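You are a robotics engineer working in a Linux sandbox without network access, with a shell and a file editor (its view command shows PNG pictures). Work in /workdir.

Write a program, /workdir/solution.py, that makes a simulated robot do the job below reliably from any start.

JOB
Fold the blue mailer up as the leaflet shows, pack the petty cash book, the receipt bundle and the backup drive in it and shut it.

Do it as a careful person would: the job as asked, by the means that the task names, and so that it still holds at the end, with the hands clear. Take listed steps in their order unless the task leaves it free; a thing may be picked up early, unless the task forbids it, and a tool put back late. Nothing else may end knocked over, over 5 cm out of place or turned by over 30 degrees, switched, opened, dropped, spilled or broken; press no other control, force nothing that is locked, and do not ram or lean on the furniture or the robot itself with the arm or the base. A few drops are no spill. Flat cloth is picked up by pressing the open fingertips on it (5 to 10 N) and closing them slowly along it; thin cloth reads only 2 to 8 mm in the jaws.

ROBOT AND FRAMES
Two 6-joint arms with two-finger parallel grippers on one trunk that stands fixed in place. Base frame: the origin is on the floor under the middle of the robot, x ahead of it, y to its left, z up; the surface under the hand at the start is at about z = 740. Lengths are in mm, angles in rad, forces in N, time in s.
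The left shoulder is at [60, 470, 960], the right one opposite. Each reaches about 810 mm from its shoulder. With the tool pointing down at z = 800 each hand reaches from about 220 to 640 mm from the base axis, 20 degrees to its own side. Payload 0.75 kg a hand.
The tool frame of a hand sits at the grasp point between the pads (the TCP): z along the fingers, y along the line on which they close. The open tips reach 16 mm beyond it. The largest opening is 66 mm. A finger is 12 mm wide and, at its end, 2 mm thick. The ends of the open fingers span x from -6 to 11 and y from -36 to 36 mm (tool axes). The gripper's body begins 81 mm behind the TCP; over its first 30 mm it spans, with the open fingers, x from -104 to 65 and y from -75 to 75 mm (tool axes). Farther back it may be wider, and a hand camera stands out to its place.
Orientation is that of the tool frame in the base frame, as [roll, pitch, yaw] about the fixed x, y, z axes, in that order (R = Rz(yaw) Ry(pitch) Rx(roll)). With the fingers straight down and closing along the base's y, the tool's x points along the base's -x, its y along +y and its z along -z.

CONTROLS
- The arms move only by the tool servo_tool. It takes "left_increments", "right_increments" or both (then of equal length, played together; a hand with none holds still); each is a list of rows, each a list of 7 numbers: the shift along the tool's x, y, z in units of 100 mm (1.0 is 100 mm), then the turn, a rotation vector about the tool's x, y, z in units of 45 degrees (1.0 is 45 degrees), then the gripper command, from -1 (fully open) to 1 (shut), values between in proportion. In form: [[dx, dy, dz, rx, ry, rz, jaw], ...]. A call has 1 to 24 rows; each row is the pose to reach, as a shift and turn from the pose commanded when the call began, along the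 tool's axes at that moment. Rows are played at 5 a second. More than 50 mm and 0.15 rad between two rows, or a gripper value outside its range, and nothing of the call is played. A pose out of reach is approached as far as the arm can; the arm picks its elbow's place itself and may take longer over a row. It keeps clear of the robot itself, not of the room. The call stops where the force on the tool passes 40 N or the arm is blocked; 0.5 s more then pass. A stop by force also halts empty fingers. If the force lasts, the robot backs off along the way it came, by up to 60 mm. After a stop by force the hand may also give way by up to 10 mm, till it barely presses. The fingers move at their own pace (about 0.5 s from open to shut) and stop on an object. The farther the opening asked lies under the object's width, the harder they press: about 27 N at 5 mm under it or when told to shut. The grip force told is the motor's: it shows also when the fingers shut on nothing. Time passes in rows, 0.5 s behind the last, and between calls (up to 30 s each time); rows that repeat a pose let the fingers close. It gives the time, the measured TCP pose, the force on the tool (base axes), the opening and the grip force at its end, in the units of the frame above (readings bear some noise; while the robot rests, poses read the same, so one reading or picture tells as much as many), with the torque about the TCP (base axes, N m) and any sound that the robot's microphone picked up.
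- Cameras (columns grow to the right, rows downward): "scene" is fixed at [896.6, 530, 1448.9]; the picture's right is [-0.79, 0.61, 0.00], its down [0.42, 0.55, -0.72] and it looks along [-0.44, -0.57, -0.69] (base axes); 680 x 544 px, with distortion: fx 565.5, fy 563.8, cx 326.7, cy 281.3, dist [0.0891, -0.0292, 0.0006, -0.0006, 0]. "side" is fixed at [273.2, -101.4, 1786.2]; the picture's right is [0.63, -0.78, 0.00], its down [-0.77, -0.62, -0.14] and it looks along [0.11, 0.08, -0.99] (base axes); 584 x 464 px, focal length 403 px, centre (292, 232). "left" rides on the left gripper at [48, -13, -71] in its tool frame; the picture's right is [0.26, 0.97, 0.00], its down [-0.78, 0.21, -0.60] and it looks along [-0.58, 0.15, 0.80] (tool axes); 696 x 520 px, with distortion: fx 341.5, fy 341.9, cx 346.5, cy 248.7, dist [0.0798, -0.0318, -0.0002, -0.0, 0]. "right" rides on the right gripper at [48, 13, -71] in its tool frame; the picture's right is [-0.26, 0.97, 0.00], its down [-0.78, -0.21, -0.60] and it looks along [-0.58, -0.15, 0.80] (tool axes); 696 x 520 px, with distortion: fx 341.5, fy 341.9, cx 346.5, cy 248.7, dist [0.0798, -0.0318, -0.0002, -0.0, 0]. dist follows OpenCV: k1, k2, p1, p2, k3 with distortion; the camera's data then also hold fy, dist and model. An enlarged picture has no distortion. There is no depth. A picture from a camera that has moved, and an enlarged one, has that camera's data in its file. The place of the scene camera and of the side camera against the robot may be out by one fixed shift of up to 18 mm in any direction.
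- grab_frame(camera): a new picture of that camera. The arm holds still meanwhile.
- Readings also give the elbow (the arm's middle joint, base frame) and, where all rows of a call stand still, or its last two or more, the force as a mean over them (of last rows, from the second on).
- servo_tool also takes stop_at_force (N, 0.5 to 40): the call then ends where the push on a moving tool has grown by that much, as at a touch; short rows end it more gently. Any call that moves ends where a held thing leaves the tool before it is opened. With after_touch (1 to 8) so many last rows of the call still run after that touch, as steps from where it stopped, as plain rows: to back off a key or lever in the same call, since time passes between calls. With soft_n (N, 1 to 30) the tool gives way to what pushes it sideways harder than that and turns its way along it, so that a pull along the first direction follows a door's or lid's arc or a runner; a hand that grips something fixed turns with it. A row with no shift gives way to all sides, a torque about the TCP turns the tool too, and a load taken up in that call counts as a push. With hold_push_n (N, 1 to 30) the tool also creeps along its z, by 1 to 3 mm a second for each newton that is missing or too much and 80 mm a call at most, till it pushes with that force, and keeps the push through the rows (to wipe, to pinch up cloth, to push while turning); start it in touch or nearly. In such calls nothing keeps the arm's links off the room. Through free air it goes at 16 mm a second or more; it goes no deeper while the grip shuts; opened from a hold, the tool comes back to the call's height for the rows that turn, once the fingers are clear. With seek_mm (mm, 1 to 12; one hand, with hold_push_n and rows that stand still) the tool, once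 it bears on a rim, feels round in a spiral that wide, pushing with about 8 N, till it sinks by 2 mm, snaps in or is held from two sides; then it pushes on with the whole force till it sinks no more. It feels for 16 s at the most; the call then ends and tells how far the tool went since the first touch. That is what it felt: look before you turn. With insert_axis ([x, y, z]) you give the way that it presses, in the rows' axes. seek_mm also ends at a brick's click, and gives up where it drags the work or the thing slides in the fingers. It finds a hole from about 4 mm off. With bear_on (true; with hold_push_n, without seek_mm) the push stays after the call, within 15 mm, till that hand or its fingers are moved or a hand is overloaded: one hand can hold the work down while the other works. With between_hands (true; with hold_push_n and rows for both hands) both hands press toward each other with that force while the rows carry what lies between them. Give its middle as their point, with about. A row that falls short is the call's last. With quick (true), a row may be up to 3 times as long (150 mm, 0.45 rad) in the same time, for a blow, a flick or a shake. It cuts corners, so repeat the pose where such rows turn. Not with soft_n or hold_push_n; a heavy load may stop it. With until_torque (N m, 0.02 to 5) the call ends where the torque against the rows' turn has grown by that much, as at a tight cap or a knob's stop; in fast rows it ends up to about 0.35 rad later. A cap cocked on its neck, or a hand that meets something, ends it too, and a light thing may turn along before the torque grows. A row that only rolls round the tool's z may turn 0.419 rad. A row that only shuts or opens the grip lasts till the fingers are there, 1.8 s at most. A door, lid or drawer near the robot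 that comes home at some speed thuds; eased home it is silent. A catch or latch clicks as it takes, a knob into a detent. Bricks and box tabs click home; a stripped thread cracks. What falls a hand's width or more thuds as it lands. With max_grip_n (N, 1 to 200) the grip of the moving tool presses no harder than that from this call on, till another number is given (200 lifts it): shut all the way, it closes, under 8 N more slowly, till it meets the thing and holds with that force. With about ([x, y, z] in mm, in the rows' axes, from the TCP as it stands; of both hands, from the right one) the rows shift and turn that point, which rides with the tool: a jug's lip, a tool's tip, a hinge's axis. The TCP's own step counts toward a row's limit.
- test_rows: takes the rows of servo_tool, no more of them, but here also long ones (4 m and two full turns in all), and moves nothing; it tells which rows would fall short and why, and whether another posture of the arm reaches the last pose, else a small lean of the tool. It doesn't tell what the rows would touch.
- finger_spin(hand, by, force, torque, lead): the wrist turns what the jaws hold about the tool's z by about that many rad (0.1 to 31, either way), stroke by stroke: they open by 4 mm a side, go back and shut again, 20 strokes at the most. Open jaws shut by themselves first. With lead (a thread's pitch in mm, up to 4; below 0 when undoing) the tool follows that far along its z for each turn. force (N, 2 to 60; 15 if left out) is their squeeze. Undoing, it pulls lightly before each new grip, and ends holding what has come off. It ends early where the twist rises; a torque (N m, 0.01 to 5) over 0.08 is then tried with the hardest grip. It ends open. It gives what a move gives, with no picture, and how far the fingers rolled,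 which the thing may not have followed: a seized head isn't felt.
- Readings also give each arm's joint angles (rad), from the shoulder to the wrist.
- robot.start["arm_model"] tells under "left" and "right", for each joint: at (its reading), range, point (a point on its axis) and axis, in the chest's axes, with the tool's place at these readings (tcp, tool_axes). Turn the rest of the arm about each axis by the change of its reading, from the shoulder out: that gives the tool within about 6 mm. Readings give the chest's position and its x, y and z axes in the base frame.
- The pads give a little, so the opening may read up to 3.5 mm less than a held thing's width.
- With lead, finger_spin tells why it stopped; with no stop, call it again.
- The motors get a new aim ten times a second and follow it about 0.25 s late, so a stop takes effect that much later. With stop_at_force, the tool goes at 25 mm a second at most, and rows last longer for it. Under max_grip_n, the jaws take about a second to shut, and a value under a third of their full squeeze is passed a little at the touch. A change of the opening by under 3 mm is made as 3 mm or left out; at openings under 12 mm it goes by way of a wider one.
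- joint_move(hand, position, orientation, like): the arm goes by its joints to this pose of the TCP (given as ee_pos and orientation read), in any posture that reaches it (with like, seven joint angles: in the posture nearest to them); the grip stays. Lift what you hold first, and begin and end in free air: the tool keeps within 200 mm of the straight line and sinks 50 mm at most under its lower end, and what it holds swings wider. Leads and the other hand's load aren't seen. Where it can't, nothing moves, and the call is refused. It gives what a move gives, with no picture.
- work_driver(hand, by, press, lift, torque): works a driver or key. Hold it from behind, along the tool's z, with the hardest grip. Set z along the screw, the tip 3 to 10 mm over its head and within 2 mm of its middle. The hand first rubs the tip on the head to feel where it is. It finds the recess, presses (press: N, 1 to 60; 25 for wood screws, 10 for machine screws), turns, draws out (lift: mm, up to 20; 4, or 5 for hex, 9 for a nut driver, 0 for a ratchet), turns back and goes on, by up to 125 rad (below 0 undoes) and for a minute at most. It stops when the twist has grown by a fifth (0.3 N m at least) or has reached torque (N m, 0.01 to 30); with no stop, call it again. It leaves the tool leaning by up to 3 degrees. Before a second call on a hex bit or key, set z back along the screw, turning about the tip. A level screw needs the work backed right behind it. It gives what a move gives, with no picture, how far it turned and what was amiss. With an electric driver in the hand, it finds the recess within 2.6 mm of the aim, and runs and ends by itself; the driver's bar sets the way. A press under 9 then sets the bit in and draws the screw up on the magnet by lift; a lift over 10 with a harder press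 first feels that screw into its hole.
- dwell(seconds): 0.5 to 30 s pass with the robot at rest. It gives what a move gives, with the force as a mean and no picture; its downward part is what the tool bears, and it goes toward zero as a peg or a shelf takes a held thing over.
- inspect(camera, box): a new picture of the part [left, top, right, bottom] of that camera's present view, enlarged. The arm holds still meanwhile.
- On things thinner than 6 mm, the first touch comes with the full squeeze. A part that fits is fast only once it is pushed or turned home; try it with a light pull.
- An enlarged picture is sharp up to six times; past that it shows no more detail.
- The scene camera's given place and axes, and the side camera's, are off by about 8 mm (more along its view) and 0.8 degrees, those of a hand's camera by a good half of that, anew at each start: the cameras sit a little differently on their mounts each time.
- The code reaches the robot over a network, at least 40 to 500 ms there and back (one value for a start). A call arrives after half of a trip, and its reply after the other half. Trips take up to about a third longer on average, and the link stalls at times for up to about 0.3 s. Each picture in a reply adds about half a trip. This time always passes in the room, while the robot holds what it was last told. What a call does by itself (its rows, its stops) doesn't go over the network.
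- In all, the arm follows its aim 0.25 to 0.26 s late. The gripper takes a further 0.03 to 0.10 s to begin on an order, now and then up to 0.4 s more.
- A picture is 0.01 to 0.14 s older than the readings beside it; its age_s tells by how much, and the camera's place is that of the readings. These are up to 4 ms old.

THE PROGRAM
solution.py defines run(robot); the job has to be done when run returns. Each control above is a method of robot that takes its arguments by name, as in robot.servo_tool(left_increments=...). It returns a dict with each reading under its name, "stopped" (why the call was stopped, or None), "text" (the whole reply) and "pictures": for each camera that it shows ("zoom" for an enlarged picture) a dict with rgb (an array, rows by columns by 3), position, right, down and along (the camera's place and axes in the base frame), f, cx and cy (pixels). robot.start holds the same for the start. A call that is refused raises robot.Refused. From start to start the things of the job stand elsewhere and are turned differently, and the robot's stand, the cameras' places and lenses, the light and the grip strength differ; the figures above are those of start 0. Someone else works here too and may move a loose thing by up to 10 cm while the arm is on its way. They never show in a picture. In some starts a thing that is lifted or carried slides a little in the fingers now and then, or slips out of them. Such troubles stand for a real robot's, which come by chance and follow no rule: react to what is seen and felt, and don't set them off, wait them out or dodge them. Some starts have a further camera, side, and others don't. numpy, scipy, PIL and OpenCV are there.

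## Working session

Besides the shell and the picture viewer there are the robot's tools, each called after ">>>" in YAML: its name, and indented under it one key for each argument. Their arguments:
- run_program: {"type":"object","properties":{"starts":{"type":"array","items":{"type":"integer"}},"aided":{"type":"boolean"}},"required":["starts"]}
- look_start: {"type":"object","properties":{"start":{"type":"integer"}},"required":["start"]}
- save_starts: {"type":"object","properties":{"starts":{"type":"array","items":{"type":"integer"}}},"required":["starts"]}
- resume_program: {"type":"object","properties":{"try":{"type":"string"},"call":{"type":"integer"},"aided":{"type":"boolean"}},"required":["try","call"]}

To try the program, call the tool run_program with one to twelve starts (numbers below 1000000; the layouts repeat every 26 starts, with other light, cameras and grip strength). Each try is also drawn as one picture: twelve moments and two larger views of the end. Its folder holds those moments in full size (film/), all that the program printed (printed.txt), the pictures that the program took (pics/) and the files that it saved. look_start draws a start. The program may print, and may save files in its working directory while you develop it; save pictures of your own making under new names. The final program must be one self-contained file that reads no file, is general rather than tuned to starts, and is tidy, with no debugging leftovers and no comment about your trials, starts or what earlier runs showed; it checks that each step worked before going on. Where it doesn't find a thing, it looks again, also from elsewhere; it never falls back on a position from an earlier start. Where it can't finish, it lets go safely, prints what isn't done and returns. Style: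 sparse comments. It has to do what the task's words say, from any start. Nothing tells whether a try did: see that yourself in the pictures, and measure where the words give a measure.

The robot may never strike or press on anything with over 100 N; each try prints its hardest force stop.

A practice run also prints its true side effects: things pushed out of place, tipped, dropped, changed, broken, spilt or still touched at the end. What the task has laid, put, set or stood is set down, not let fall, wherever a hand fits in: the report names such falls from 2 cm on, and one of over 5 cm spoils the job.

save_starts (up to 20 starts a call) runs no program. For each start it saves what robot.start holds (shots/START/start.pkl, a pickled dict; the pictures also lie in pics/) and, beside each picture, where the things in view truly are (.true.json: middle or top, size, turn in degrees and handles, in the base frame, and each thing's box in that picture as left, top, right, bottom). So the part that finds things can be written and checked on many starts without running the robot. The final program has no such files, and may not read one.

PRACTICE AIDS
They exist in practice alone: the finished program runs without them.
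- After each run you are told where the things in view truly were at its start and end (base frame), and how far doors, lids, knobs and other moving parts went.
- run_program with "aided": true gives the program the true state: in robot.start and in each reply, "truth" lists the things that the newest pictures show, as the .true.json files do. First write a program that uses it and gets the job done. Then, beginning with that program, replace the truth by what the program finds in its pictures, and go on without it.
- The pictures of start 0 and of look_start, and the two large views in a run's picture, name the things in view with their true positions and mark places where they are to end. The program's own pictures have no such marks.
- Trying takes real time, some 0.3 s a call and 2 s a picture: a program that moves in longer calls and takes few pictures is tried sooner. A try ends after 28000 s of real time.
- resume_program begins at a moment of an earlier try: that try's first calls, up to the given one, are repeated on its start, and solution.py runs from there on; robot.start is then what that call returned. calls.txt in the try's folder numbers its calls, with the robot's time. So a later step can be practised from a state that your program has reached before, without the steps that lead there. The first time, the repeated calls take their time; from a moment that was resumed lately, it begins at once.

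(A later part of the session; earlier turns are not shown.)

```bash
cd /workdir && cat src/h_job.py
```

```text
# ---------------------------------------------------------------- the job

BOOK, RECEIPTS, DRIVE = 'petty cash book', 'receipt bundle', 'backup drive'
THICK = 15.0
PARKING = {RECEIPTS: vec(285, -480), BOOK: vec(430, -460), DRIVE: vec(420, 470)}
FIRST_PLACE, WORK_PLACE = vec(330, 10, 3), vec(402, 0, 0)
LETTER = {1: 'L', -1: 'R'}


def within_reach(s, point, spin=None):
    """A fingertip pose at a point of the base frame, leaning from the shoulder as far as the reach asks."""
    dx, dy = point[:2] - vec(60, 470 * s)
    heading = np.degrees(np.arctan2(dy, dx))
    tilt = np.interp(np.hypot(dx, dy), [525, 620, 700, 750], [6, 23, 40, 55])
    R = attitude(heading, tilt, heading if spin is None else spin)
    return frame(R, point - R @ TIP)


def polar(r, angle, behind=0.0):
    """A point `r` along a panel that stands at `angle`, and `behind` its middle plane: (along the flat, off it)."""
    return vec(r * cosd(angle) + behind * sind(angle), r * sind(angle) - behind * cosd(angle))


def leaned(T, degrees):
    """The pose swung about the jaws' line at the fingertips, which draws the gripper's body back."""
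    R = turn(Y, -degrees)
    return T @ frame(R, TIP - R @ TIP)


def stages(a, b, step):
    return np.linspace(a, b, max(1, int(np.ceil(abs(b - a) / step))) + 1)


class Job:
    def __init__(self, robot):
        self.rig = Rig(robot)
        self.place = None
        self.angles = dict.fromkeys(CREASES, 0.0)
        self.items = {}
        self.holder = None

    # ---- poses in the box's frame, given for the left hand and mirrored for the right

    def ground(self, place=None):
        x, y, yaw = self.place if place is None else place
        return frame(turn(Z, yaw), (x, y, TABLE))

    def at(self, s, point, heading, tilt, spin, finger=0.0):
        """Tool pose with `point` at the fingertips' middle, or `finger` mm from it along the jaws' line."""
        return self.ground() @ hand_pose(s, vec(*point), heading, tilt, spin) @ frame(None, (0, -s * finger, 0))

    def clamp(self, s, panel, angles, point, slant, flipped=False):
        """Tool pose with the jaws across a flap at a point of the flat blank; `slant` turns the fingers toward +u."""
        z, y = vec(sind(slant), -s * cosd(slant), 0), Z * s * (1 if flipped else -1)
        R = np.c_[np.cross(y, z), y, z]
        F = panel_frames(shift(self.ground(), Z * 2.1), {**self.angles, **angles})[panel]
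        return F @ frame(R, vec(point[0], s * point[1], 0) - R @ TIP)

    def ready(self, s, spin=-45):
        return self.at(s, (-50, 205, 140), -90, 15, spin)

    def stand_by(self, *sides):
        self.rig.swing({HAND[s]: [self.ready(s)] for s in sides})

    def views(self):
        frames = panel_frames(on_table(*self.place), self.angles)
        points = np.vstack([apply(frames[name], np.pad(p[3], ((0, 0), (0, 1)))) for name, p in PANELS.items()])
        points = np.vstack([points + d for d in block((-25, 25), (-25, 25), (0, 25))])
        return [self.rig.zoom(c, points) for c in self.rig.fixed] + [self.rig.look(h) for h in HANDS]

    # ---- pressing and dragging

    def press_on(self, poses, force):
        """Sets shut fingertips down from just above and bears on what lies under them."""
        self.rig.move({h: [shift(T, Z * 13)] for h, T in poses.items()})
        self.rig.move({h: [T] for h, T in poses.items()}, step=3)
        self.rig.press({h: -force * Z for h in poses})

    def lift_off(self, hands, height):
        rig = self.rig
        rig.relax(*hands)
        rig.move({h: [shift(rig.goal[h], Z * z) for z in (4, 12, height)] for h in hands}, step=25)

    def drag(self, paths, force, step):
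        self.rig.swing({h: [(shift(path[0], Z * 70), SHUT)] for h, path in paths.items()})
        self.press_on({h: path[0] for h, path in paths.items()}, force)
        self.rig.move({h: path[1:] for h, path in paths.items()}, step=step)
        self.lift_off(list(paths), 70)

    def hold(self, s, point, angles, force):
        """One fingertip holds the blank down while the other hand works."""
        self.let_go()
        h, T = HAND[s], self.at(s, (*point, 1), *angles)
        self.rig.swing({h: [(self.ready(s, np.clip(angles[2], -150, 60)), SHUT), shift(T, Z * 95)]})
        self.press_on({h: T}, force)
        self.holder = s

    def let_go(self):
        if self.holder:
            s, self.holder = self.holder, None
            self.lift_off([HAND[s]], 95)
            self.stand_by(s)

    def clear_table(self):
        """Slides the three things aside, within easy reach and out of the blank's way."""
        for names in ((RECEIPTS, DRIVE), (BOOK,)):
            for _ in range(4):
                self.find_items()
                paths = {}
                for name in names:
                    s, here = int(np.sign(PARKING[name][1])), self.items[name][:2]
                    if np.linalg.norm(here - PARKING[name]) > 35:
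                        via = vec(455, -340) if name == BOOK and here[0] > 480 else (here + PARKING[name]) / 2
                        points = np.vstack([np.linspace(here, via, 4), np.linspace(via, PARKING[name], 4)[1:]])
                        paths[HAND[s]] = [within_reach(s, vec(*p, TABLE + THICK - 1)) for p in points]
                if not paths:
                    break
                self.drag(paths, 4, 12)
                self.rig.swing({h: [rest_pose(SIDE[h])] for h in paths})
            else:
                raise Failed('the things could not be slid aside')

    def shift_blank(self, target, point, spin):
        for _ in range(3):
            self.observe('shift')
            if np.abs(self.place - target)[:2].max() < 12 and abs(self.place[2] - target[2]) < 4:
                return
            places = np.linspace(self.place, target, 5)
            self.drag({HAND[s]: [within_reach(s, apply(self.ground(p), (point[0], s * point[1], 1)), p[2] + s * spin)
                                 for p in places] for s in (1, -1)}, 7, 7)
            self.stand_by(1, -1)
        raise Failed('the blank could not be slid into place')

    # ---- getting a flap off the table

    def pry(self, s, flaps, u, root, length, end, spin, enough):
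        """Lifts a flap by a light pressure on its edge until its crease keeps it off the table."""
        rig, h = self.rig, HAND[s]

        def tip(r, z):
            return self.at(s, (u, root + r + 6, z), -90, 5, spin, 33 * cosd(spin))
        for attempt in range(5):
            rig.swing({h: [(tip(length, 75), OPEN)]})
            self.observe('pry', h)
            if sum(self.angles[name] for name in flaps) > enough:
                return
            if attempt == 4:
                raise Failed('a flap could not be lifted off the table')
            rig.go(h, tip(length, 10))
            rig.settle(h, tries=2)
            rig.go(h, tip(length, -2), step=2)
            table = rig.pose(h)[2, 3] - tip(length, 0)[2, 3]
            rig.relax(h, lift=0.1)
            rig.grip(h, SHUT, 2)
            rig.go(h, tip(length, table - 2), step=2)
            rig.press({h: -6 * Z}, rows=1)
            rig.load[h] = np.zeros(3)
            rig.go(h, *[tip(*(polar(length, a) + (0, table))) for a in stages(0, end, 7)], step=3)
            self.note('pried', h)
            rig.wait(4)
            self.note('held', h)
            rig.grip(h, OPEN)
            rig.go(h, shift(rig.goal[h], Z * 30))

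    def catch(self, h, T):
        """Slides the lower open finger under a raised flap and shuts the jaws on it."""
        rig = self.rig
        outside = shift(T, -45 * unit(T[:3, 2] * (1, 1, 0)))
        rig.swing({h: [(shift(outside, Z * 70), OPEN)]})
        rig.go(h, outside, step=20)
        rig.settle(h, tries=3)
        rig.go(h, T, step=6)
        rig.go(h, (T, jaw_for(16)))
        rig.grip(h, SHUT)
        self.note('caught', h)
        return rig.width(h) > 0.8

    def slip_off(self, *hands):
        rig = self.rig
        rig.move({h: [(rig.goal[h], jaw_for(34))] * 2 + [rig.goal[h] @ frame(None, -70 * Z)] for h in hands}, step=20)

    # ---- front and back walls

    def start_back_wall(self):
        def grip(wall, wing):
            return self.clamp(1, 'wingL', {'back': wall, 'lid': 0, 'wingL': wing}, (185, 135), -15, flipped=True)
        self.hold(-1, (185, 45), (-50, 22, -60), 14)
        self.pry(1, ['wingL'], 208, 97, 60.5, 28, 0, 8)
        self.hold(-1, (-28, 65), (-35, 13, -90), 20)
        self.observe('wing')
        self.rig.swing({'left': [self.at(1, (170, 210, 120), -100, 25, -100)]})
        if not self.catch('left', grip(0, 44)):
            raise Failed('the lid wing was not caught')
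        self.rig.go('left', *[grip(a, 44 - 0.35 * a) for a in stages(0, 112, 8)], step=10)
        self.rig.wait(5)
        self.note('top', 'left')
        self.rig.go('left', *[grip(a, 5) for a in stages(112, 68, 8)], step=14)
        self.slip_off('left')
        self.angles.update(back=52, wingL=16)
        self.stand_by(1)
        self.let_go()

    def start_front_wall(self):
        def grip(wall, ear):
            return self.clamp(1, 'earFL', {'front': wall, 'earFL': ear}, (-103, 143), 15)
        self.pry(1, ['earFL'], -96, 105, 62.5, 45, 0, 8)
        if not self.catch('left', grip(0, 44)):
            raise Failed('the front ear was not caught')
        self.rig.go('left', *[grip(a, 44 + 0.18 * a) for a in stages(0, 64, 8)], step=10)
        self.rig.wait(4)
        self.note('top', 'left')
        self.rig.go('left', grip(52, 48), grip(42, 42), step=14)
        self.slip_off('left')
        self.angles.update(front=35, earFL=32)

    def flatten_ear(self):
        def tip(a, above=3):
            F = panel_frames(frame(None, Z * 2.1), {**self.angles, 'earFL': a})['earFL']
            return self.at(1, apply(F, (-104, 153, above)), -90, 12, -20)
        rig = self.rig
        rig.swing({'left': [(shift(tip(40), Z * 70), SHUT)]})
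        self.observe('ear')
        rig.go('left', tip(self.angles['earFL'], 14), tip(-12), step=8)
        rig.wait(4)
        self.note('flat', 'left')
        rig.go('left', shift(tip(10), Z * 70), step=20)
        self.angles.update(earFL=5)

    def crease_front_wall(self, end):
        def tip(a):
            lean, below = np.interp(a, [14, 45, 100, 150], [6, 12, 5, 0]), np.interp(a, [14, 60], [14, 11])
            r, z = polar(68.7, a, 1.4) - (below * np.tan(np.radians(lean + 4)) + np.interp(a, [25, 60], [4, 0]), below)
            if a > 70:
                r, z = polar(57, a, 2)
            du, dv = np.tan(np.radians([lean, -15]))
            return self.at(1, (-66.5 - r, 38, z + 2), np.degrees(np.arctan2(dv, du)),
                           np.degrees(np.arctan(np.hypot(du, dv))), 90, 33)
        rig = self.rig
        rig.swing({'left': [(self.ready(1, 30), OPEN)]})
        self.observe('front', 'left')
        begin = min(self.angles['front'], 75)
        outside = shift(tip(begin), -11 * self.ground()[:3, 0])
        rig.swing({'left': [shift(outside, Z * 60)]})
        rig.go('left', outside, step=15)
        rig.go('left', *[tip(a) for a in stages(begin, end, 14)], step=7)
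        rig.settle('left', tries=1)
        rig.wait(5)
        self.note('front held', 'left')
        rig.go('left', *[tip(a) for a in stages(end, 76, 20)], shift(tip(76), Z * 60), step=15)
        self.angles.update(front=88, earFL=0)
        self.stand_by(1)

    def crease_back_wall(self, end):
        def rod(a, v=84):
            u, z = polar(76, a, 6)
            return self.at(1, (66.5 + u, v, z + 2), -100, 65, -100)
        rig, begin = self.rig, min(self.angles['back'], 80) - 8
        rig.swing({'left': [(self.at(1, (20, 250, 140), -100, 40, -100), SHUT), shift(rod(begin, 220), Z * 50)]})
        rig.go('left', rod(begin, 190), rod(begin, 120))
        rig.go('left', rod(begin), *[rod(a) for a in stages(begin, end, 11)[1:]], step=7)
        rig.settle('left', tries=2)
        rig.wait(5)
        self.note('back held', 'left')
        rig.go('left', *[rod(a) for a in stages(end, 74, 15)], rod(74, 215), step=15)
        self.angles.update(back=88)
        self.stand_by(1)

    def raise_walls(self):
        self.shift_blank(FIRST_PLACE, (100, 135), -15)
        self.start_back_wall()
        self.shift_blank(WORK_PLACE, (-10, 140), -75)
        self.mark('pose2')
        self.hold(-1, (24, 40), (-90, 22, 100), 24)
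        self.start_front_wall()
        self.mark('frontstart')
        if self.variant & 1:
            self.flatten_ear()
        self.repeat('the front wall', ['front'], 83, self.crease_front_wall, (154, 160, 165))
        self.hold(-1, (-20, 160), (-90, 40, -120), 20)
        self.observe('back', 'left')
        self.mark('front')
        self.repeat('the back wall', ['back'], 83, self.crease_back_wall, (158, 163, 167))

    def repeat(self, what, creases, enough, step, ends):
        """Over-folds further and further, until the creases stay where they are needed."""
        for end in ends:
            step(end)
            self.observe(what)
            if min(self.angles[name] for name in creases) > enough:
                return
        raise Failed(what + ' would not stay folded')

    # ---- ears and side walls

    def crease_ear(self, s, k, end):
        """Pushes a front (k = -1) or back (k = 1) ear round into the box."""
        def tip(a):
            v, u = polar(52, a, 5)
            if k < 0:
                angles = np.interp(a, [35, 80], [-70, -88]), 47, -60
            else:
                angles = np.interp(a, [0, 55, 105, 143], [-110, -88, -88, -75]), 54, np.interp(a, [105, 143], [0, 10])
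            return self.at(s, (k * (66.5 - u), 105 + v, 25), *angles)
        rig, h, name = self.rig, HAND[s], 'ear' + 'FB'[k > 0] + LETTER[s]
        begin = min(self.angles[name], 70) - 20
        outside = tip(begin) @ frame(None, -45 * Z)
        rig.swing({h: [(shift(outside, Z * 60), SHUT)]})
        rig.go(h, outside, tip(begin))
        rig.go(h, *[tip(a) for a in stages(begin, end, 15)[1:]], step=7)
        rig.settle(h, tries=1)
        rig.wait(5)
        self.note(name + ' held', h)
        rig.go(h, *[tip(a) for a in stages(end, 70, 20)], tip(70) @ frame(None, -70 * Z), step=15)
        self.angles[name] = 88
        self.stand_by(s)

    def hold_floor(self, s):
        if self.holder != s:
            self.hold(s, (-12, 55), (-90, 10, -180), 20)
            self.observe('held floor')

    def fold_ears(self, s):
        self.hold_floor(-s)
        for k in (-1, 1):
            self.repeat('an ear', ['ear' + 'FB'[k > 0] + LETTER[s]], 78, lambda end: self.crease_ear(s, k, end),
                        (148, 155, 160))

    def roll_side(self, s):
        """The leading fingertip curls the side flap over the ears; the jaws then pinch it into its slots."""
        def jaws(v, z, tilt, gap):
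            return leaned(self.at(s, (-22, v, z), -90, tilt, 0, -gap / 2), 16), jaw_for(gap)
        rig, h, k = self.rig, HAND[s], LETTER[s]
        self.hold_floor(-s)
        self.pry(s, ['outer' + k, 'top' + k, 'inner' + k], -12, 184.2, 67.3, 55, 0, 20)
        self.mark('pried' + k)
        frames = panel_frames(frame(None, Z * 2.1), self.angles)
        v, z = apply(frames['inner' + k], (0, s * 251.5, 0))[1:] * (s, 1)
        rig.swing({h: [jaws(v + 20, z + 45, 48, 0)]})
        rig.go(h, jaws(v + 16, max(z - 18, 5), 48, 0), step=15)
        rig.settle(h, tries=1)
        for part in ([(v, max(z - 18, 5), 48, 0), (222, 37, 48, 0), (197, 63, 48, 0), (169, 86, 48, 0), (140, 100, 44, 20),
                      (112, 103, 38, 52)],
                     [(88, 99, 34, 62), (68, 86, 24, 58), (58, 68, 12, 57), (60, 52, 4, 54)],
                     [(70, 38, 0, 44), (86, 29, 0, 27), (98, 26, 0, 14)]):
            rig.go(h, *[jaws(*p) for p in part], step=6)
            self.note('roll', h)
        rig.grip(h, SHUT)
        self.note('pinched', h)
        rig.go(h, jaws(94, 26, 0, 22), jaws(88, 26, 0, 34), jaws(88, 100, 0, 34), step=15)
        self.angles.update({'outer' + k: 90, 'top' + k: 90, 'inner' + k: 90})
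        self.stand_by(s)
        self.observe('rolled')
        if self.angles['top' + k] + self.angles['inner' + k] < 170:
            raise Failed('a side wall did not catch in its slots')

    # ---- packing

    def pack(self, name, level):
        rig = self.rig
        self.find_items()
        s = int(np.sign(self.items[name][1]))
        h = HAND[s]

        def grasp(z):
            x, y, yaw = self.items[name]
            return hand_pose(s, vec(x, s * y, TABLE + z), 0, 0, wrap(s * yaw + 45, 180) - 45)

        def inside_box(z, v=12):
            return self.at(s, (np.interp(z, [40, 62], [-9, -22]), v, z), 0, 0, -90)
        rig.swing({h: [(grasp(100), OPEN)]})
        self.find_items(h)
        rig.go(h, grasp(28))
        rig.settle(h)
        rig.go(h, grasp(4), step=6)
        rig.grip(h, SHUT, 20)
        self.note('gripped', h)
        rig.go(h, grasp(30), step=10)
        rig.swing({h: [inside_box(30, 260), inside_box(92, 200)]})
        floor = CARD + level * THICK + 4
        rig.go(h, inside_box(92), inside_box(62), inside_box(floor + 14), step=22)
        rig.settle(h, within=2, tries=1)
        rig.go(h, inside_box(floor - 2), step=4)
        self.note('set', h)
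        rig.grip(h, jaw_for(64))
        rig.go(h, inside_box(max(floor + 14, 40)), inside_box(62), inside_box(95), inside_box(110, 150), step=22)
        self.stand_by(s)
        self.observe('packed')

    # ---- the lid

    def start_wings(self):
        def grip(s, a):
            return self.clamp(s, 'wing' + LETTER[s], {'wing' + LETTER[s]: a}, (220, 137), -53)
        rig, sides = self.rig, (1, -1)
        begin = {s: self.angles['wing' + LETTER[s]] for s in sides}
        rig.swing({HAND[s]: [(grip(s, begin[s]) @ frame(None, -70 * Z), jaw_for(50))] for s in sides})
        rig.move({HAND[s]: [grip(s, begin[s]), (grip(s, begin[s]), SHUT), grip(s, begin[s])] for s in sides}, step=15)
        self.note('wings', *HANDS)
        rig.move({HAND[s]: [grip(s, a) for a in np.linspace(begin[s], 92, 11)] for s in sides}, step=12)
        rig.wait(4)
        self.note('wings held', *HANDS)
        rig.move({HAND[s]: [grip(s, a) for a in (80, 68, 56)] for s in sides}, step=15)
        self.slip_off(*HANDS)
        self.angles.update(wingL=52, wingR=52)
        self.stand_by(1, -1)
        self.observe('wings')

    def crease_wings(self, end):
        """Pinches each wing against the lid."""
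        def jaws(s, a, out=0):
            v, u = polar(45, a, 2)
            gap = (u + 2) / 0.95 + np.interp(a, [50, 90, 110], [16, 4, 0]) if a > 50 else 54
            lean = (lid[0] - 66.5) * 1.0
            return self.at(s, (66.5 + lean - u, 97 + v + out, lid[2]), -108, 65, -108, -gap / 2), jaw_for(gap)
        rig, sides = self.rig, (1, -1)
        lid = apply(panel_frames(frame(None, Z * 2.1), self.angles)['lid'], (214, 0, 0))
        begin = min(self.angles['wingL'], self.angles['wingR'], 85) - 12
        rig.swing({HAND[s]: [jaws(s, begin, 70)] for s in sides})
        rig.move({HAND[s]: [jaws(s, begin, 10)] for s in sides})
        rig.move({HAND[s]: [jaws(s, a) for a in stages(begin, end, 12)] for s in sides}, step=5)
        rig.wait(6)
        self.note('wings pinched', *HANDS)
        rig.move({HAND[s]: [jaws(s, a) for a in stages(end, 80, 20)] + [jaws(s, 80, 100)] for s in sides}, step=12)
        self.angles.update(wingL=93, wingR=93)
        self.stand_by(1, -1)

    def lower_lid(self):
        def rod(a, r, v=80):
            z, u = polar(r, a, 5)
            return self.at(-1, (66.5 - u, v, 71 + z), -100, 62, -100)
        rig = self.rig
        begin = self.angles['back'] + self.angles['lid'] - 90 - 10
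        rig.swing({'right': [(rod(begin, 112, 190), SHUT)]})
        rig.go('right', rod(begin, 112))
        rig.go('right', *[rod(a, np.interp(a, [0, 45], [112, 100])) for a in stages(begin, 88, 10)], step=6)
        rig.wait(4)
        self.note('lid held', 'right')
        rig.go('right', *[rod(a, 100) for a in (75, 60, 45)], rod(45, 100, 190), step=15)
        self.angles.update(lid=52)
        self.stand_by(-1)
        self.observe('lid')

    def tuck_tip(self, lid, tuck, r, tilt, behind=4):
        z, u = polar(LID, lid) + polar(r, lid + tuck, behind)
        return self.at(1, (66.5 - u, 20, 70.5 + z), -35, tilt, -25)

    def tuck_in(self):
        rig = self.rig

        def stop(u, z):
            return self.at(-1, (u, 0, z), -105, 35, 0)
        rig.swing({'right': [(self.at(-1, (110, 170, 120), -105, 35, 0), SHUT), stop(105, 70)]})
        rig.go('right', stop(95, 48), stop(74, 48), step=10)
        self.mark('stop')
        for attempt in range(4):
            lid, tuck = self.angles['back'] + self.angles['lid'] - 90, self.angles['tuck']
            rig.swing({'left': [(self.tuck_tip(lid, tuck, 44, 25, 45), SHUT)]})
            if tuck < 30:
                path = [(lid, tuck, 44, 25), (70, 3, 44, 25), (88, 8, 44, 25), (89, 30, 44, 30), (88, 55, 44, 40),
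                        (84, 78, 44, 50)]
                rig.go('left', *[self.tuck_tip(*p) for p in path], step=5)
                rig.wait(5)
                self.note('tuck held', *HANDS)
                rig.go('left', *[self.tuck_tip(*p[:3], 32, 12) for p in path[:2:-1]], self.tuck_tip(55, 30, 44, 25, 40), step=15)
                self.angles.update(tuck=42)
            else:
                path = [(lid, tuck, 40, 30), (70, tuck + 10, 40, 38), (70, 80, 38, 48), (66, 94, 36, 52), (60, 108, 32, 52),
                        (60, 115, 32, 52)]
                rig.go('left', *[self.tuck_tip(*p) for p in path], step=4)
                self.note('tuck in', *HANDS)
                rig.go('left', self.tuck_tip(66, 114, 31, 52), self.tuck_tip(72, 110, 30, 52), step=4)
                self.note('tuck down', *HANDS)
                rig.go('left', self.tuck_tip(70, 110, 26, 48, 18), shift(self.tuck_tip(70, 110, 26, 35, 25), Z * 60), step=10)
                self.angles.update(lid=68, tuck=103)
            self.stand_by(1)
            self.observe('tuck')
            if self.angles['tuck'] > 85:
                break
        else:
            raise Failed('the tuck flap did not go in')
        rig.go('right', stop(100, 60), self.at(-1, (110, 170, 120), -105, 35, 0))
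        self.stand_by(-1)

    def press_lid(self):
        def tip(a):
            z, u = polar(112, a, 2)
            return self.at(1, (66.5 - u, 15, 71 + z), -80, 20, -80)
        rig = self.rig
        rig.swing({'left': [(tip(45), SHUT)]})
        rig.go('left', *[tip(a) for a in stages(55, 90, 7)], step=5)
        rig.press({'left': -10 * Z})
        rig.wait(4)
        self.note('pressed', 'left')
        self.lift_off(['left'], 80)
        self.angles.update(lid=90, tuck=90)
        self.stand_by(1)
        self.observe('shut')

    def steps(self):
        return [('clear', self.clear_table), ('walls', self.raise_walls),
                ('earsL', lambda: self.fold_ears(1)), ('earsR', lambda: self.fold_ears(-1)),
                ('rollR', lambda: self.roll_side(-1)), ('rollL', lambda: self.roll_side(1)), ('free', self.let_go),
                ('book', lambda: self.pack(BOOK, 0)), ('receipts', lambda: self.pack(RECEIPTS, 1)),
                ('drive', lambda: self.pack(DRIVE, 2)), ('wings0', self.start_wings),
                ('wings', lambda: self.repeat('the wings', ['wingL', 'wingR'], 86, self.crease_wings, (157, 162, 166))),
                ('lid', self.lower_lid), ('tuck', self.tuck_in), ('press', self.press_lid)]
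```

```bash
cd /workdir && cat src/c_view.py src/d_err.py src/e_rig.py src/g_cal.py
```

```text
# ---------------------------------------------------------------- pictures

class View:
    """A picture with its lens; `pose` is the camera's frame (right, down, along) in the base frame."""

    def __init__(self, picture):
        self.rgb = np.asarray(picture['rgb']).astype(np.float32)
        axes = np.array([picture['right'], picture['down'], picture['along']], float).T
        self.pose = frame(Rotation.from_matrix(axes).as_matrix(), picture['position'])
        self.focal = vec(picture['f'], picture.get('fy') or picture['f'])
        self.centre = vec(picture['cx'], picture['cy']) - 0.5
        self.dist = np.zeros(5) if picture.get('dist') is None else np.array(picture['dist'], float)
        self.size = vec(*self.rgb.shape[1::-1])
        self.blue = self.rgb[..., 2] - self.rgb[..., 0]
        self.hidden = np.zeros(self.rgb.shape[:2], np.float32)

    def project(self, P, pose=None):
        q = apply(inv(self.pose if pose is None else pose), P)
        depth = np.maximum(q[..., 2], 1e-3)
        x, y = np.clip(q[..., 0] / depth, -4, 4), np.clip(q[..., 1] / depth, -4, 4)
        k1, k2, p1, p2, k3 = self.dist
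        r2 = np.minimum(x * x + y * y, 2.0)
        d = 1 + r2 * (k1 + r2 * (k2 + r2 * k3))
        return np.stack([x * d + 2 * p1 * x * y + p2 * (r2 + 2 * x * x),
                         y * d + p1 * (r2 + 2 * y * y) + 2 * p2 * x * y], -1) * self.focal + self.centre

    def rays(self, pixels):
        K = np.array([[self.focal[0], 0, self.centre[0]], [0, self.focal[1], self.centre[1]], [0, 0, 1]])
        xy = cv2.undistortPoints(np.asarray(pixels, float).reshape(-1, 1, 2), K, self.dist)[:, 0]
        return np.c_[xy, np.ones(len(xy))] @ self.pose[:3, :3].T

    def on_plane(self, pixels, z):
        d = self.rays(pixels)
        return self.pose[:3, 3] + d * ((z - self.pose[2, 3]) / d[:, 2:])

    def shows(self, pixels, margin=2):
        return np.all((pixels > margin) & (pixels < self.size - 1 - margin), -1)


def sample(image, pixels):
    m = np.asarray(pixels, np.float32)
    m = m[:, None] if m.ndim == 2 else m
    out = cv2.remap(image, m[..., 0], m[..., 1], cv2.INTER_LINEAR, borderMode=cv2.BORDER_REPLICATE)
    return out[:, 0] if np.ndim(pixels) == 2 else out


def screen_normals(view, P, along, out):
    """Pixels of edge points, and the unit normals of the edges in the picture on the side of `out`."""
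    px = view.project(P)
    t = view.project(P + along) - px
    n = np.c_[t[:, 1], -t[:, 0]] / (np.linalg.norm(t, axis=1, keepdims=True) + 1e-9)
    return px, n * np.sign(np.sum(n * (view.project(P + out) - px), 1, keepdims=True) + 1e-12)


def peaks(score, steps):
    """Place of each row's largest value, between the samples."""
    i = np.clip(score.argmax(1), 1, score.shape[1] - 2)
    rows = np.arange(len(score))
    a, b, c = score[rows, i - 1], score[rows, i], score[rows, i + 1]
    return steps[i] + np.clip(0.5 * (a - c) / np.minimum(a - 2 * b + c, -1e-6), -1, 1) * (steps[1] - steps[0]), i


def rim_edges(view, pose, reach):
    """Finds the flat blank's rim near where `pose` puts it: rim indices, pixels found, their normals."""
    P = apply(pose, RIM + Z * CARD / 2)
    out = RIM_NORMALS @ pose[:3, :3].T
    px, n = screen_normals(view, P, np.cross(Z, out), out)
    steps = np.arange(-reach, reach + 0.1, 0.5)
    line = px[:, None] + n[:, None] * steps[None, :, None]
    drop = sample(view.blue, line - n[:, None]) - sample(view.blue, line + n[:, None])
    offset, i = peaks(drop * (1 - 0.4 * np.abs(steps) / reach), steps)
    found = px + n * offset[:, None]
    near, far = sample(view.rgb, found - 3 * n), sample(view.rgb, found + 5 * n)
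    good = (view.shows(found, 6) & (drop[np.arange(len(i)), i] > 14) & (np.abs(offset) < reach - 0.6)
            & (near[:, 2] > 1.35 * near[:, 0] + 10) & (near[:, 2] > 70) & (far[:, 0] > 0.5 * near[:, 2])
            & (far[:, 2] < 1.25 * far[:, 0]) & (sample(view.hidden, found) < 0.1))
    return np.flatnonzero(good), found[good], n[good]


# ---------------------------------------------------------------- the arms' shape and errors

MOUNT = {1: frame(rot(np.radians([-31.17, -23.97, 72.43])), (48.21, -12.69, -70.83)),
         -1: frame(rot(np.radians([-25.70, -33.37, 100.79])), (48.21, 12.69, -70.83))}
TIP = vec(3.3, 0, 16.3)


def block(xs, ys, zs):
    return np.array([(x, y, z) for x in xs for y in ys for z in zs], float)


FINGER = np.vstack([block((-2, 8.5), (0, 2), (16.3,)), block((-18.5, 16), (2.5, 20), (-20,)),
                    block((-28, 27), (3.5, 22), (-44,)), block((-22, 22), (3.5, 22), (-75,))])
BODY = [block((-22, 28), (-75, 75), (-97, -76)), block((-104, -55), (-23, 23), (-135, -88)),
        block((-55, -20), (-15, 15), (-130, -98)), block((42, 65), (-23, 23), (-92, -70)),
        block((-30, 30), (-30, 30), (-140, -97))]
LIMBS = [(1, block((-25, 75), (-30, 30), (0, 325))), (2, block((-25, 205), (-28, 28), (-25, 25))),
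         (3, block((0, 120), (-35, 35), (-25, 25))), (4, block((-20, 70), (-32, 32), (-22, 58)))]


def arm_hulls(s, q, width):
    """Convex pieces that cover an arm: the two fingers, the gripper's body, the links."""
    F = links(s, q)
    fingers = [(FINGER + Y * width / 2) * vec(1, k, 1) for k in (1, -1)]
    return [apply(F[-1], P) for P in fingers + BODY] + [apply(F[i], P) for i, P in LIMBS]


def hide(view, hulls, margin):
    mask = np.zeros(view.hidden.shape, np.uint8)
    for P in hulls:
        P = np.linspace(P[:, None], P[None], 7).reshape(-1, 3)
        P = P[apply(inv(view.pose), P)[:, 2] > 8]
        if len(P) > 2:
            cv2.fillConvexPoly(mask, cv2.convexHull(view.project(P).astype(np.int32)), 1)
    view.hidden = cv2.dilate(mask, np.ones((2 * margin + 1,) * 2, np.uint8)).astype(np.float32)


def camera_pose(s, q, error):
    """True pose of a hand's camera; `error` holds six joint offsets (degrees) and the mount's nudge."""
    return links(s, q + np.radians(error[:6]))[-1] @ MOUNT[s] @ nudge(error[6:])


def colour_masks(rgb):
    red, blue = rgb[..., 0], rgb[..., 2]
    return (blue > 1.3 * red + 6) & (blue > 65) & (rgb[..., 1] > red), (blue < 1.2 * red) & (red > 80)


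def search_blank(views):
    """Rough x, y and yaw of the flat blank, by laying its shape over what the pictures show of the table."""
    cell = 4.0
    xs, ys = np.arange(-150, 950, cell), np.arange(-700, 700, cell)
    grid = np.stack([*np.meshgrid(xs, ys, indexing='ij'), np.full((len(xs), len(ys)), TABLE + CARD)], -1)
    votes = np.zeros(grid.shape[:2], np.float32)
    for view in views:
        px = view.project(grid)
        blue, bare = colour_masks(sample(view.rgb, px))
        votes += (blue * 1.0 - bare) * view.shows(px) * (sample(view.hidden, px) < 0.5) * (grid[..., 0] > 195)
    span = np.arange(-88, 89) * cell
    local = np.stack(np.meshgrid(span, span, indexing='ij'), -1).reshape(-1, 2)
    shape = on_blank(local).reshape(len(span), -1).astype(np.float32)
    best = (-np.inf,)
    for yaw in range(-90, 91, 2):
        turned = cv2.warpAffine(shape, cv2.getRotationMatrix2D((88, 88), yaw, 1), shape.shape)
        score = cv2.matchTemplate(votes, turned, cv2.TM_CCORR)
        i, j = np.unravel_index(score.argmax(), score.shape)
        best = max(best, (score[i, j] / shape.sum(), xs[i + 88], ys[j + 88], yaw))
    return vec(*best[1:]) if best[0] > 0.3 else None


def sight_blank(view, pose, rough):
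    """The camera's pose in the blank's frame with the square root of its information, or None."""
    if rough:
        blue, bare = (cv2.GaussianBlur(m * (1 - view.hidden), (0, 0), 3) for m in colour_masks(view.rgb))
        within, beyond = apply(pose, RIM - 6 * RIM_NORMALS), apply(pose, RIM + 6 * RIM_NORMALS)

        def match(T):
            a, b = view.project(within, T), view.project(beyond, T)
            return np.sum(sample(blue, a) * sample(bare, b) * view.shows(a) * view.shows(b))
        swings = np.arange(-rough, rough + 0.1)
        view.pose = max((view.pose @ nudge(vec(0, 0, 0, a, b, c)) for a in swings for b in swings for c in swings[::2]),
                        key=match)
    for reach in (14, 10, 6, 3, 3):
        index, found, normals = rim_edges(view, pose, reach)
        if len(index) < 50:
            return None
        P, start = apply(pose, RIM[index] + Z * CARD / 2), view.pose
        fit = least_squares(lambda x: np.r_[np.sum((view.project(P, start @ nudge(x)) - found) * normals, 1), 0.02 * x],
                            np.zeros(6), loss='cauchy', f_scale=max(0.5, reach / 5))
        view.pose = start @ nudge(fit.x)
    if np.percentile(np.abs(fit.fun[:-6]), 75) > 0.7:
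        return None
    spread = np.linalg.inv(fit.jac.T @ fit.jac) * 0.8 ** 2 + np.diag(vec(0.6, 0.6, 0.6, 0.12, 0.12, 0.12) ** 2)
    return inv(pose) @ view.pose, np.linalg.cholesky(np.linalg.inv(spread)).T


def adjust(sightings, place):
    """Fits the blank's place and both arms' errors to the hand cameras' sightings of the blank."""
    usual = np.tile(vec(1, 1, 1, 2.5, 2.5, 2.5, 5, 5, 5, 0.5, 0.5, 0.5), 2)

    def misfits(x):
        out = []
        for s, q, seen, weight in sightings:
            D = inv(on_table(*x[:3]) @ seen) @ camera_pose(s, q, x[3:15] if s == 1 else x[15:])
            out.append(weight @ np.r_[D[:3, 3], np.degrees(rotvec(D[:3, :3]))])
        return np.r_[np.ravel(out), x[3:] / usual, (x[:3] - place) / 30]
    x = least_squares(misfits, np.r_[place, np.zeros(24)], loss='soft_l1', f_scale=2.0).x
    return x[:3], {'left': x[3:15], 'right': x[15:]}, np.linalg.norm(misfits(x)[:-27].reshape(-1, 6), axis=1)


# ---------------------------------------------------------------- moving

OPEN, SHUT = -1.0, 1.0
STIFFNESS = vec(170, 330, 230, 65, 100, 10) * 1000


def slack(s, q):
    """How far each joint sags under its command, and how far friction holds it back (rad)."""
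    reach = np.linalg.norm(apply(links(s, q)[-1], (0, 0, -130))[:2] - (60, 470 * s)) / 100 - 4
    return (np.radians([0, 1.2 + 0.32 * reach, 0.27, 0, 0.05, 0]),
            np.radians([0.15, 1.05 + 0.12 * reach, 0.4, 0.15, 0.22, 0.16]))


def jaw_for(width):
    return float(np.clip(1 - width / 33, -1, 1))


class Rig:
    """The two arms. Poses are true tool poses; joint offsets and friction are made up for on the way to the motors."""

    def __init__(self, robot):
        self.robot = robot
        self.now = robot.start
        self.error = {h: np.zeros(12) for h in HANDS}
        self.fixed = {c: View(p) for c, p in robot.start['pictures'].items() if c in ('scene', 'side')}
        self.jaw = {h: OPEN for h in HANDS}
        self.aim, self.goal, self.lean, self.bias, self.load = {}, {}, {}, {}, {}
        for h in HANDS:
            self.sync(h)

    def sync(self, h):
        self.aim[h], self.goal[h] = self.reading(h), self.pose(h)
        self.lean[h], self.bias[h], self.load[h] = np.zeros(6), np.zeros(6), np.zeros(3)

    def command(self, h, q):
        sag, friction = slack(SIDE[h], q)
        q = q + self.lean[h] * friction - sag + self.bias[h] + self.load[h] @ jacobian(SIDE[h], q)[:3] / STIFFNESS
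        return links(SIDE[h], q - np.radians(self.error[h][:6]))[-1]

    def jump(self, h, T):
        """Goes by the joints; afterwards the commanded pose is known exactly."""
        q = self.solve(h, T, None)
        aim = self.command(h, q)
        self.now = self.robot.joint_move(hand=h, position=aim[:3, 3].tolist(),
                                         orientation=Rotation.from_matrix(aim[:3, :3]).as_euler('xyz').tolist(),
                                         like=np.insert(q * joint_signs(SIDE[h]), 2, 0).tolist())
        self.aim[h], self.goal[h] = aim, T

    def reading(self, h):
        return frame(Rotation.from_euler('xyz', self.now[h + '_orientation']).as_matrix(), self.now[h + '_ee_pos'])

    def motors(self, h, T=None):
        q = np.delete(self.now[h + '_joint angles'], 2) * joint_signs(SIDE[h])
        exact = solve_arm(SIDE[h], self.reading(h) if T is None else T, q)
        return exact if exact is not None and np.abs(exact - q).max() < 0.02 else q

    def joints(self, h):
        return self.motors(h) + np.radians(self.error[h][:6])

    def pose(self, h):
        return links(SIDE[h], self.joints(h))[-1]

    def force(self, h):
        return np.array(self.now[h + '_force'], float)

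    def width(self, h):
        return self.now[h + '_gripper_width']

    def send(self, paths, **options):
        """Plays motor poses, {hand: [(pose, jaw), ...]}."""
        n = max(map(len, paths.values()))
        for i in range(0, n, 24):
            rows = {}
            for h, path in paths.items():
                steps = [(inv(self.aim[h]) @ T, jaw) for T, jaw in path[i:i + 24]]
                rows[h + '_increments'] = [[*(D[:3, 3] / 100).tolist(), *(rotvec(D[:3, :3]) / (np.pi / 4)).tolist(), jaw]
                                           for D, jaw in steps]
                self.aim[h], self.jaw[h] = path[i:i + 24][-1]
            self.now = self.robot.servo_tool(**rows, **options)
            if self.now['stopped'] or 'out of reach' in self.now['text']:
                for h in HANDS:
                    self.sync(h)
                raise Blocked(self.now['stopped'] or 'a pose was out of reach')

    def plan(self, paths, step, by_joints=False):
        """Joint angles and jaw values, row by row, on the way through the given poses."""
        state = {h: (self.goal[h], self.jaw[h], solve_arm(SIDE[h], self.goal[h], self.joints(h))) for h in paths}
        rows = {h: [] for h in paths}
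        for i in range(max(map(len, paths.values()))):
            ends, count = {}, 1
            for h, path in paths.items():
                point = path[min(i, len(path) - 1)]
                T, jaw = point if isinstance(point, tuple) else (point, state[h][1])
                ends[h] = (T, jaw, self.solve(h, T, None if by_joints else state[h][2]))
                D = inv(state[h][0]) @ T
                count = max(count, np.linalg.norm(apply(D, TIP) - TIP) / step,
                            np.linalg.norm(rotvec(D[:3, :3])) / min(0.125, step / 120),
                            np.abs(ends[h][2] - state[h][2]).max() / 0.15 * by_joints)
            count = int(np.ceil(count))
            for h, (T, jaw, end) in ends.items():
                A, before, begin = state[h]
                q = begin
                for t in np.arange(1, count + 1) / count:
                    q = begin + t * (end - begin) if by_joints else self.solve(h, blend(A, T, t), q)
                    rows[h].append((q, float(before + t * (jaw - before))))
                state[h] = (T, jaw, q)
        return rows

    def solve(self, h, T, near):
        q = solve_arm(SIDE[h], T, near)
        if q is None or not in_range(q - np.radians(self.error[h][:6]), 0.015):
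            raise Failed(f'the {h} arm cannot reach {np.round(T[:3, 3])}')
        return q

    def drive(self, rows, **options):
        """Plays planned rows, with each motor led by its friction in the way it is to turn."""
        paths = {}
        for h, path in rows.items():
            at, paths[h] = solve_arm(SIDE[h], self.goal[h], self.joints(h)), []
            for q, jaw in path:
                self.lean[h] = np.clip(self.lean[h] + (q - at) / 0.002, -1, 1)
                self.bias[h] = self.bias[h] * np.exp(-np.abs(q - at).max() / 0.3)
                paths[h].append((self.command(h, q), jaw))
                at = q
            self.goal[h] = links(SIDE[h], at)[-1]
        self.send(self.spread(paths), **options)

    def spread(self, paths):
        """Puts rows in between wherever a step is longer than the robot takes."""
        out, before = {h: [] for h in paths}, dict(self.aim)
        for row in zip(*paths.values()):
            steps = [inv(before[h]) @ T for h, (T, _) in zip(paths, row)]
            n = 1 + int(max(max(np.linalg.norm(D[:3, 3]) / 49, np.linalg.norm(rotvec(D[:3, :3])) / 0.145) for D in steps))
            for h, (T, jaw) in zip(paths, row):
                out[h] += [(blend(before[h], T, (i + 1) / n), jaw) for i in range(n)]
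                before[h] = T
        return out

    def move(self, paths, step=30.0, **options):
        """Straight pieces through poses, {hand: [pose or (pose, jaw), ...]}; the hands keep in step."""
        self.drive(self.plan(paths, step), **options)

    def go(self, h, *path, **options):
        self.move({h: list(path)}, **options)

    def swing(self, paths):
        """Like move, but by the joints: for free air."""
        self.drive(self.plan(paths, 40.0, by_joints=True))

    def grip(self, h, jaw, force=200):
        self.send({h: [(self.aim[h], jaw)]}, max_grip_n=force)

    def wait(self, seconds):
        self.now = self.robot.dwell(seconds=seconds)

    def tip(self, h):
        return apply(self.pose(h), TIP)

    def miss(self, h):
        return self.tip(h) - apply(self.goal[h], TIP)

    def settle(self, *hands, within=1.0, tries=4):
        """Creeps up on the goal joint by joint: a joint that fell short is asked for that much more."""
        for _ in range(tries):
            paths = {}
            for h in hands:
                if np.linalg.norm(self.miss(h)) > within:
                    s, q = SIDE[h], self.joints(h)
                    goal = solve_arm(s, self.goal[h], q)
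                    lag = goal - q
                    far = np.abs(lag) * np.linalg.norm(jacobian(s, q)[:3], axis=0) > 0.4 * within
                    self.bias[h] = np.clip(self.bias[h] + far * lag * np.where(lag * self.lean[h] > 0, 1, 0.5), -0.012, 0.012)
                    self.lean[h] = np.where(far, np.sign(lag), self.lean[h])
                    paths[h] = [(self.command(h, goal), self.jaw[h])]
            if not paths:
                break
            self.send(self.spread(paths))

    def press(self, loads, rows=3):
        """Changes, over some rows, the force that each hand is to bear on its work where it stands."""
        paths = {}
        for h, load in loads.items():
            q, paths[h] = solve_arm(SIDE[h], self.goal[h], self.joints(h)), []
            for self.load[h] in np.linspace(self.load[h], load, rows + 1)[1:]:
                paths[h].append((self.command(h, q), self.jaw[h]))
        self.send(self.spread(paths))

    def relax(self, *hands, lift=0.3):
        """Takes the load off hands that press down, too little for the joints' friction to let them rise."""
        paths = {}
        for h in hands:
            q = self.joints(h)
            rise = np.linalg.lstsq(jacobian(SIDE[h], q), vec(0, 0, 1, 0, 0, 0), rcond=1e-6)[0]
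            self.goal[h], self.bias[h], self.load[h] = self.pose(h), np.zeros(6), np.zeros(3)
            self.lean[h] = lift * np.clip(rise / 0.001, -1, 1)
            paths[h] = [(self.command(h, q), self.jaw[h])]
        self.send(self.spread(paths))

    def view(self, camera, picture):
        view = View(picture)
        if camera in HANDS:
            view.motors = self.motors(camera, view.pose @ inv(MOUNT[SIDE[camera]]))
            view.pose = camera_pose(SIDE[camera], view.motors, self.error[camera])
        else:
            view.pose = self.fixed[camera].pose
        hulls = []
        for h in HANDS:
            hulls += arm_hulls(SIDE[h], self.joints(h), self.width(h))[:2 if h == camera else None]
        hide(view, hulls, 6 if camera in HANDS else 2)
        return view

    def look(self, camera):
        return self.view(camera, self.robot.grab_frame(camera=camera)['pictures'][camera])

    def zoom(self, camera, points):
        """An enlarged picture of the points from a fixed camera."""
        whole = self.fixed[camera]
        px = whole.project(points)
        half = whole.size * min(np.max(np.ptp(px, axis=0) / whole.size), 1) / 2
        middle = np.clip((px.min(0) + px.max(0)) / 2, half, whole.size - half)
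        box = np.r_[middle - half, middle + half].round().astype(int).tolist()
        return self.view(camera, self.robot.inspect(camera=camera, box=box)['pictures']['zoom'])


# ---------------------------------------------------------------- getting to know the arms

def hand_pose(s, point, heading, tilt, spin):
    """Tool pose with the fingertips' middle at `point`; given for the left hand, mirrored for the right (s = -1)."""
    R = attitude(s * heading, tilt, s * spin)
    return frame(R, vec(1, s, 1) * point - R @ TIP)


def rest_pose(s):
    return hand_pose(s, (340, 390, 980), -90, 10, -60)


# fingertip place (y from the blank's middle), heading, tilt, spin
SURVEY = [((330, 230, 960), -90, 10, -50), ((300, 130, 930), -90, 0, -10), ((290, 40, 860), -70, 25, 10),
          ((330, -30, 850), -90, 35, 55), ((400, 40, 900), -90, 30, -60), ((470, 60, 900), -80, 20, -150),
          ((480, 190, 880), -130, 15, -170), ((400, 260, 840), -90, 15, -110), ((300, 270, 830), -90, 35, -70),
          ((310, 200, 850), 0, 15, -20)]
SURVEY_PAIRS = [(0, 0), (1, 9), (2, 8), (3, 7), (4, 7), (5, 6), (6, 5), (7, 4), (8, 3), (9, 2), (0, 1)]


def calibrate(rig):
    """Looks at the flat blank from many postures to learn the arms' and cameras' errors; gives the blank's place."""
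    views = [rig.view(c, p) for c, p in rig.robot.start['pictures'].items()]
    for h in HANDS:
        rig.jump(h, rest_pose(SIDE[h]))
    place = search_blank(views + [rig.look(c) for c in rig.fixed])
    if place is None:
        raise Failed('the blank was not found')
    sightings, across = [], np.clip(place[1], -50, 50)
    for n, pair in enumerate(SURVEY_PAIRS):
        rig.swing({h: [hand_pose(SIDE[h], SURVEY[i][0] + Y * SIDE[h] * across, *SURVEY[i][1:])]
                   for h, i in zip(HANDS, pair)})
        for h in HANDS:
            view = rig.look(h)
            seen = sight_blank(view, on_table(*place), 8 if n < 3 else 2)
            if seen:
                sightings.append((SIDE[h], view.motors, *seen))
        if sightings:
            place, rig.error, misfit = adjust(sightings, place)
    print('CAL', len(sightings), misfit.round(1).max())
    rig.swing({h: [rest_pose(SIDE[h])] for h in HANDS})
    for c in rig.fixed:
        view = rig.look(c)
        if sight_blank(view, on_table(*place), 3):
            rig.fixed[c] = view
    return place
```

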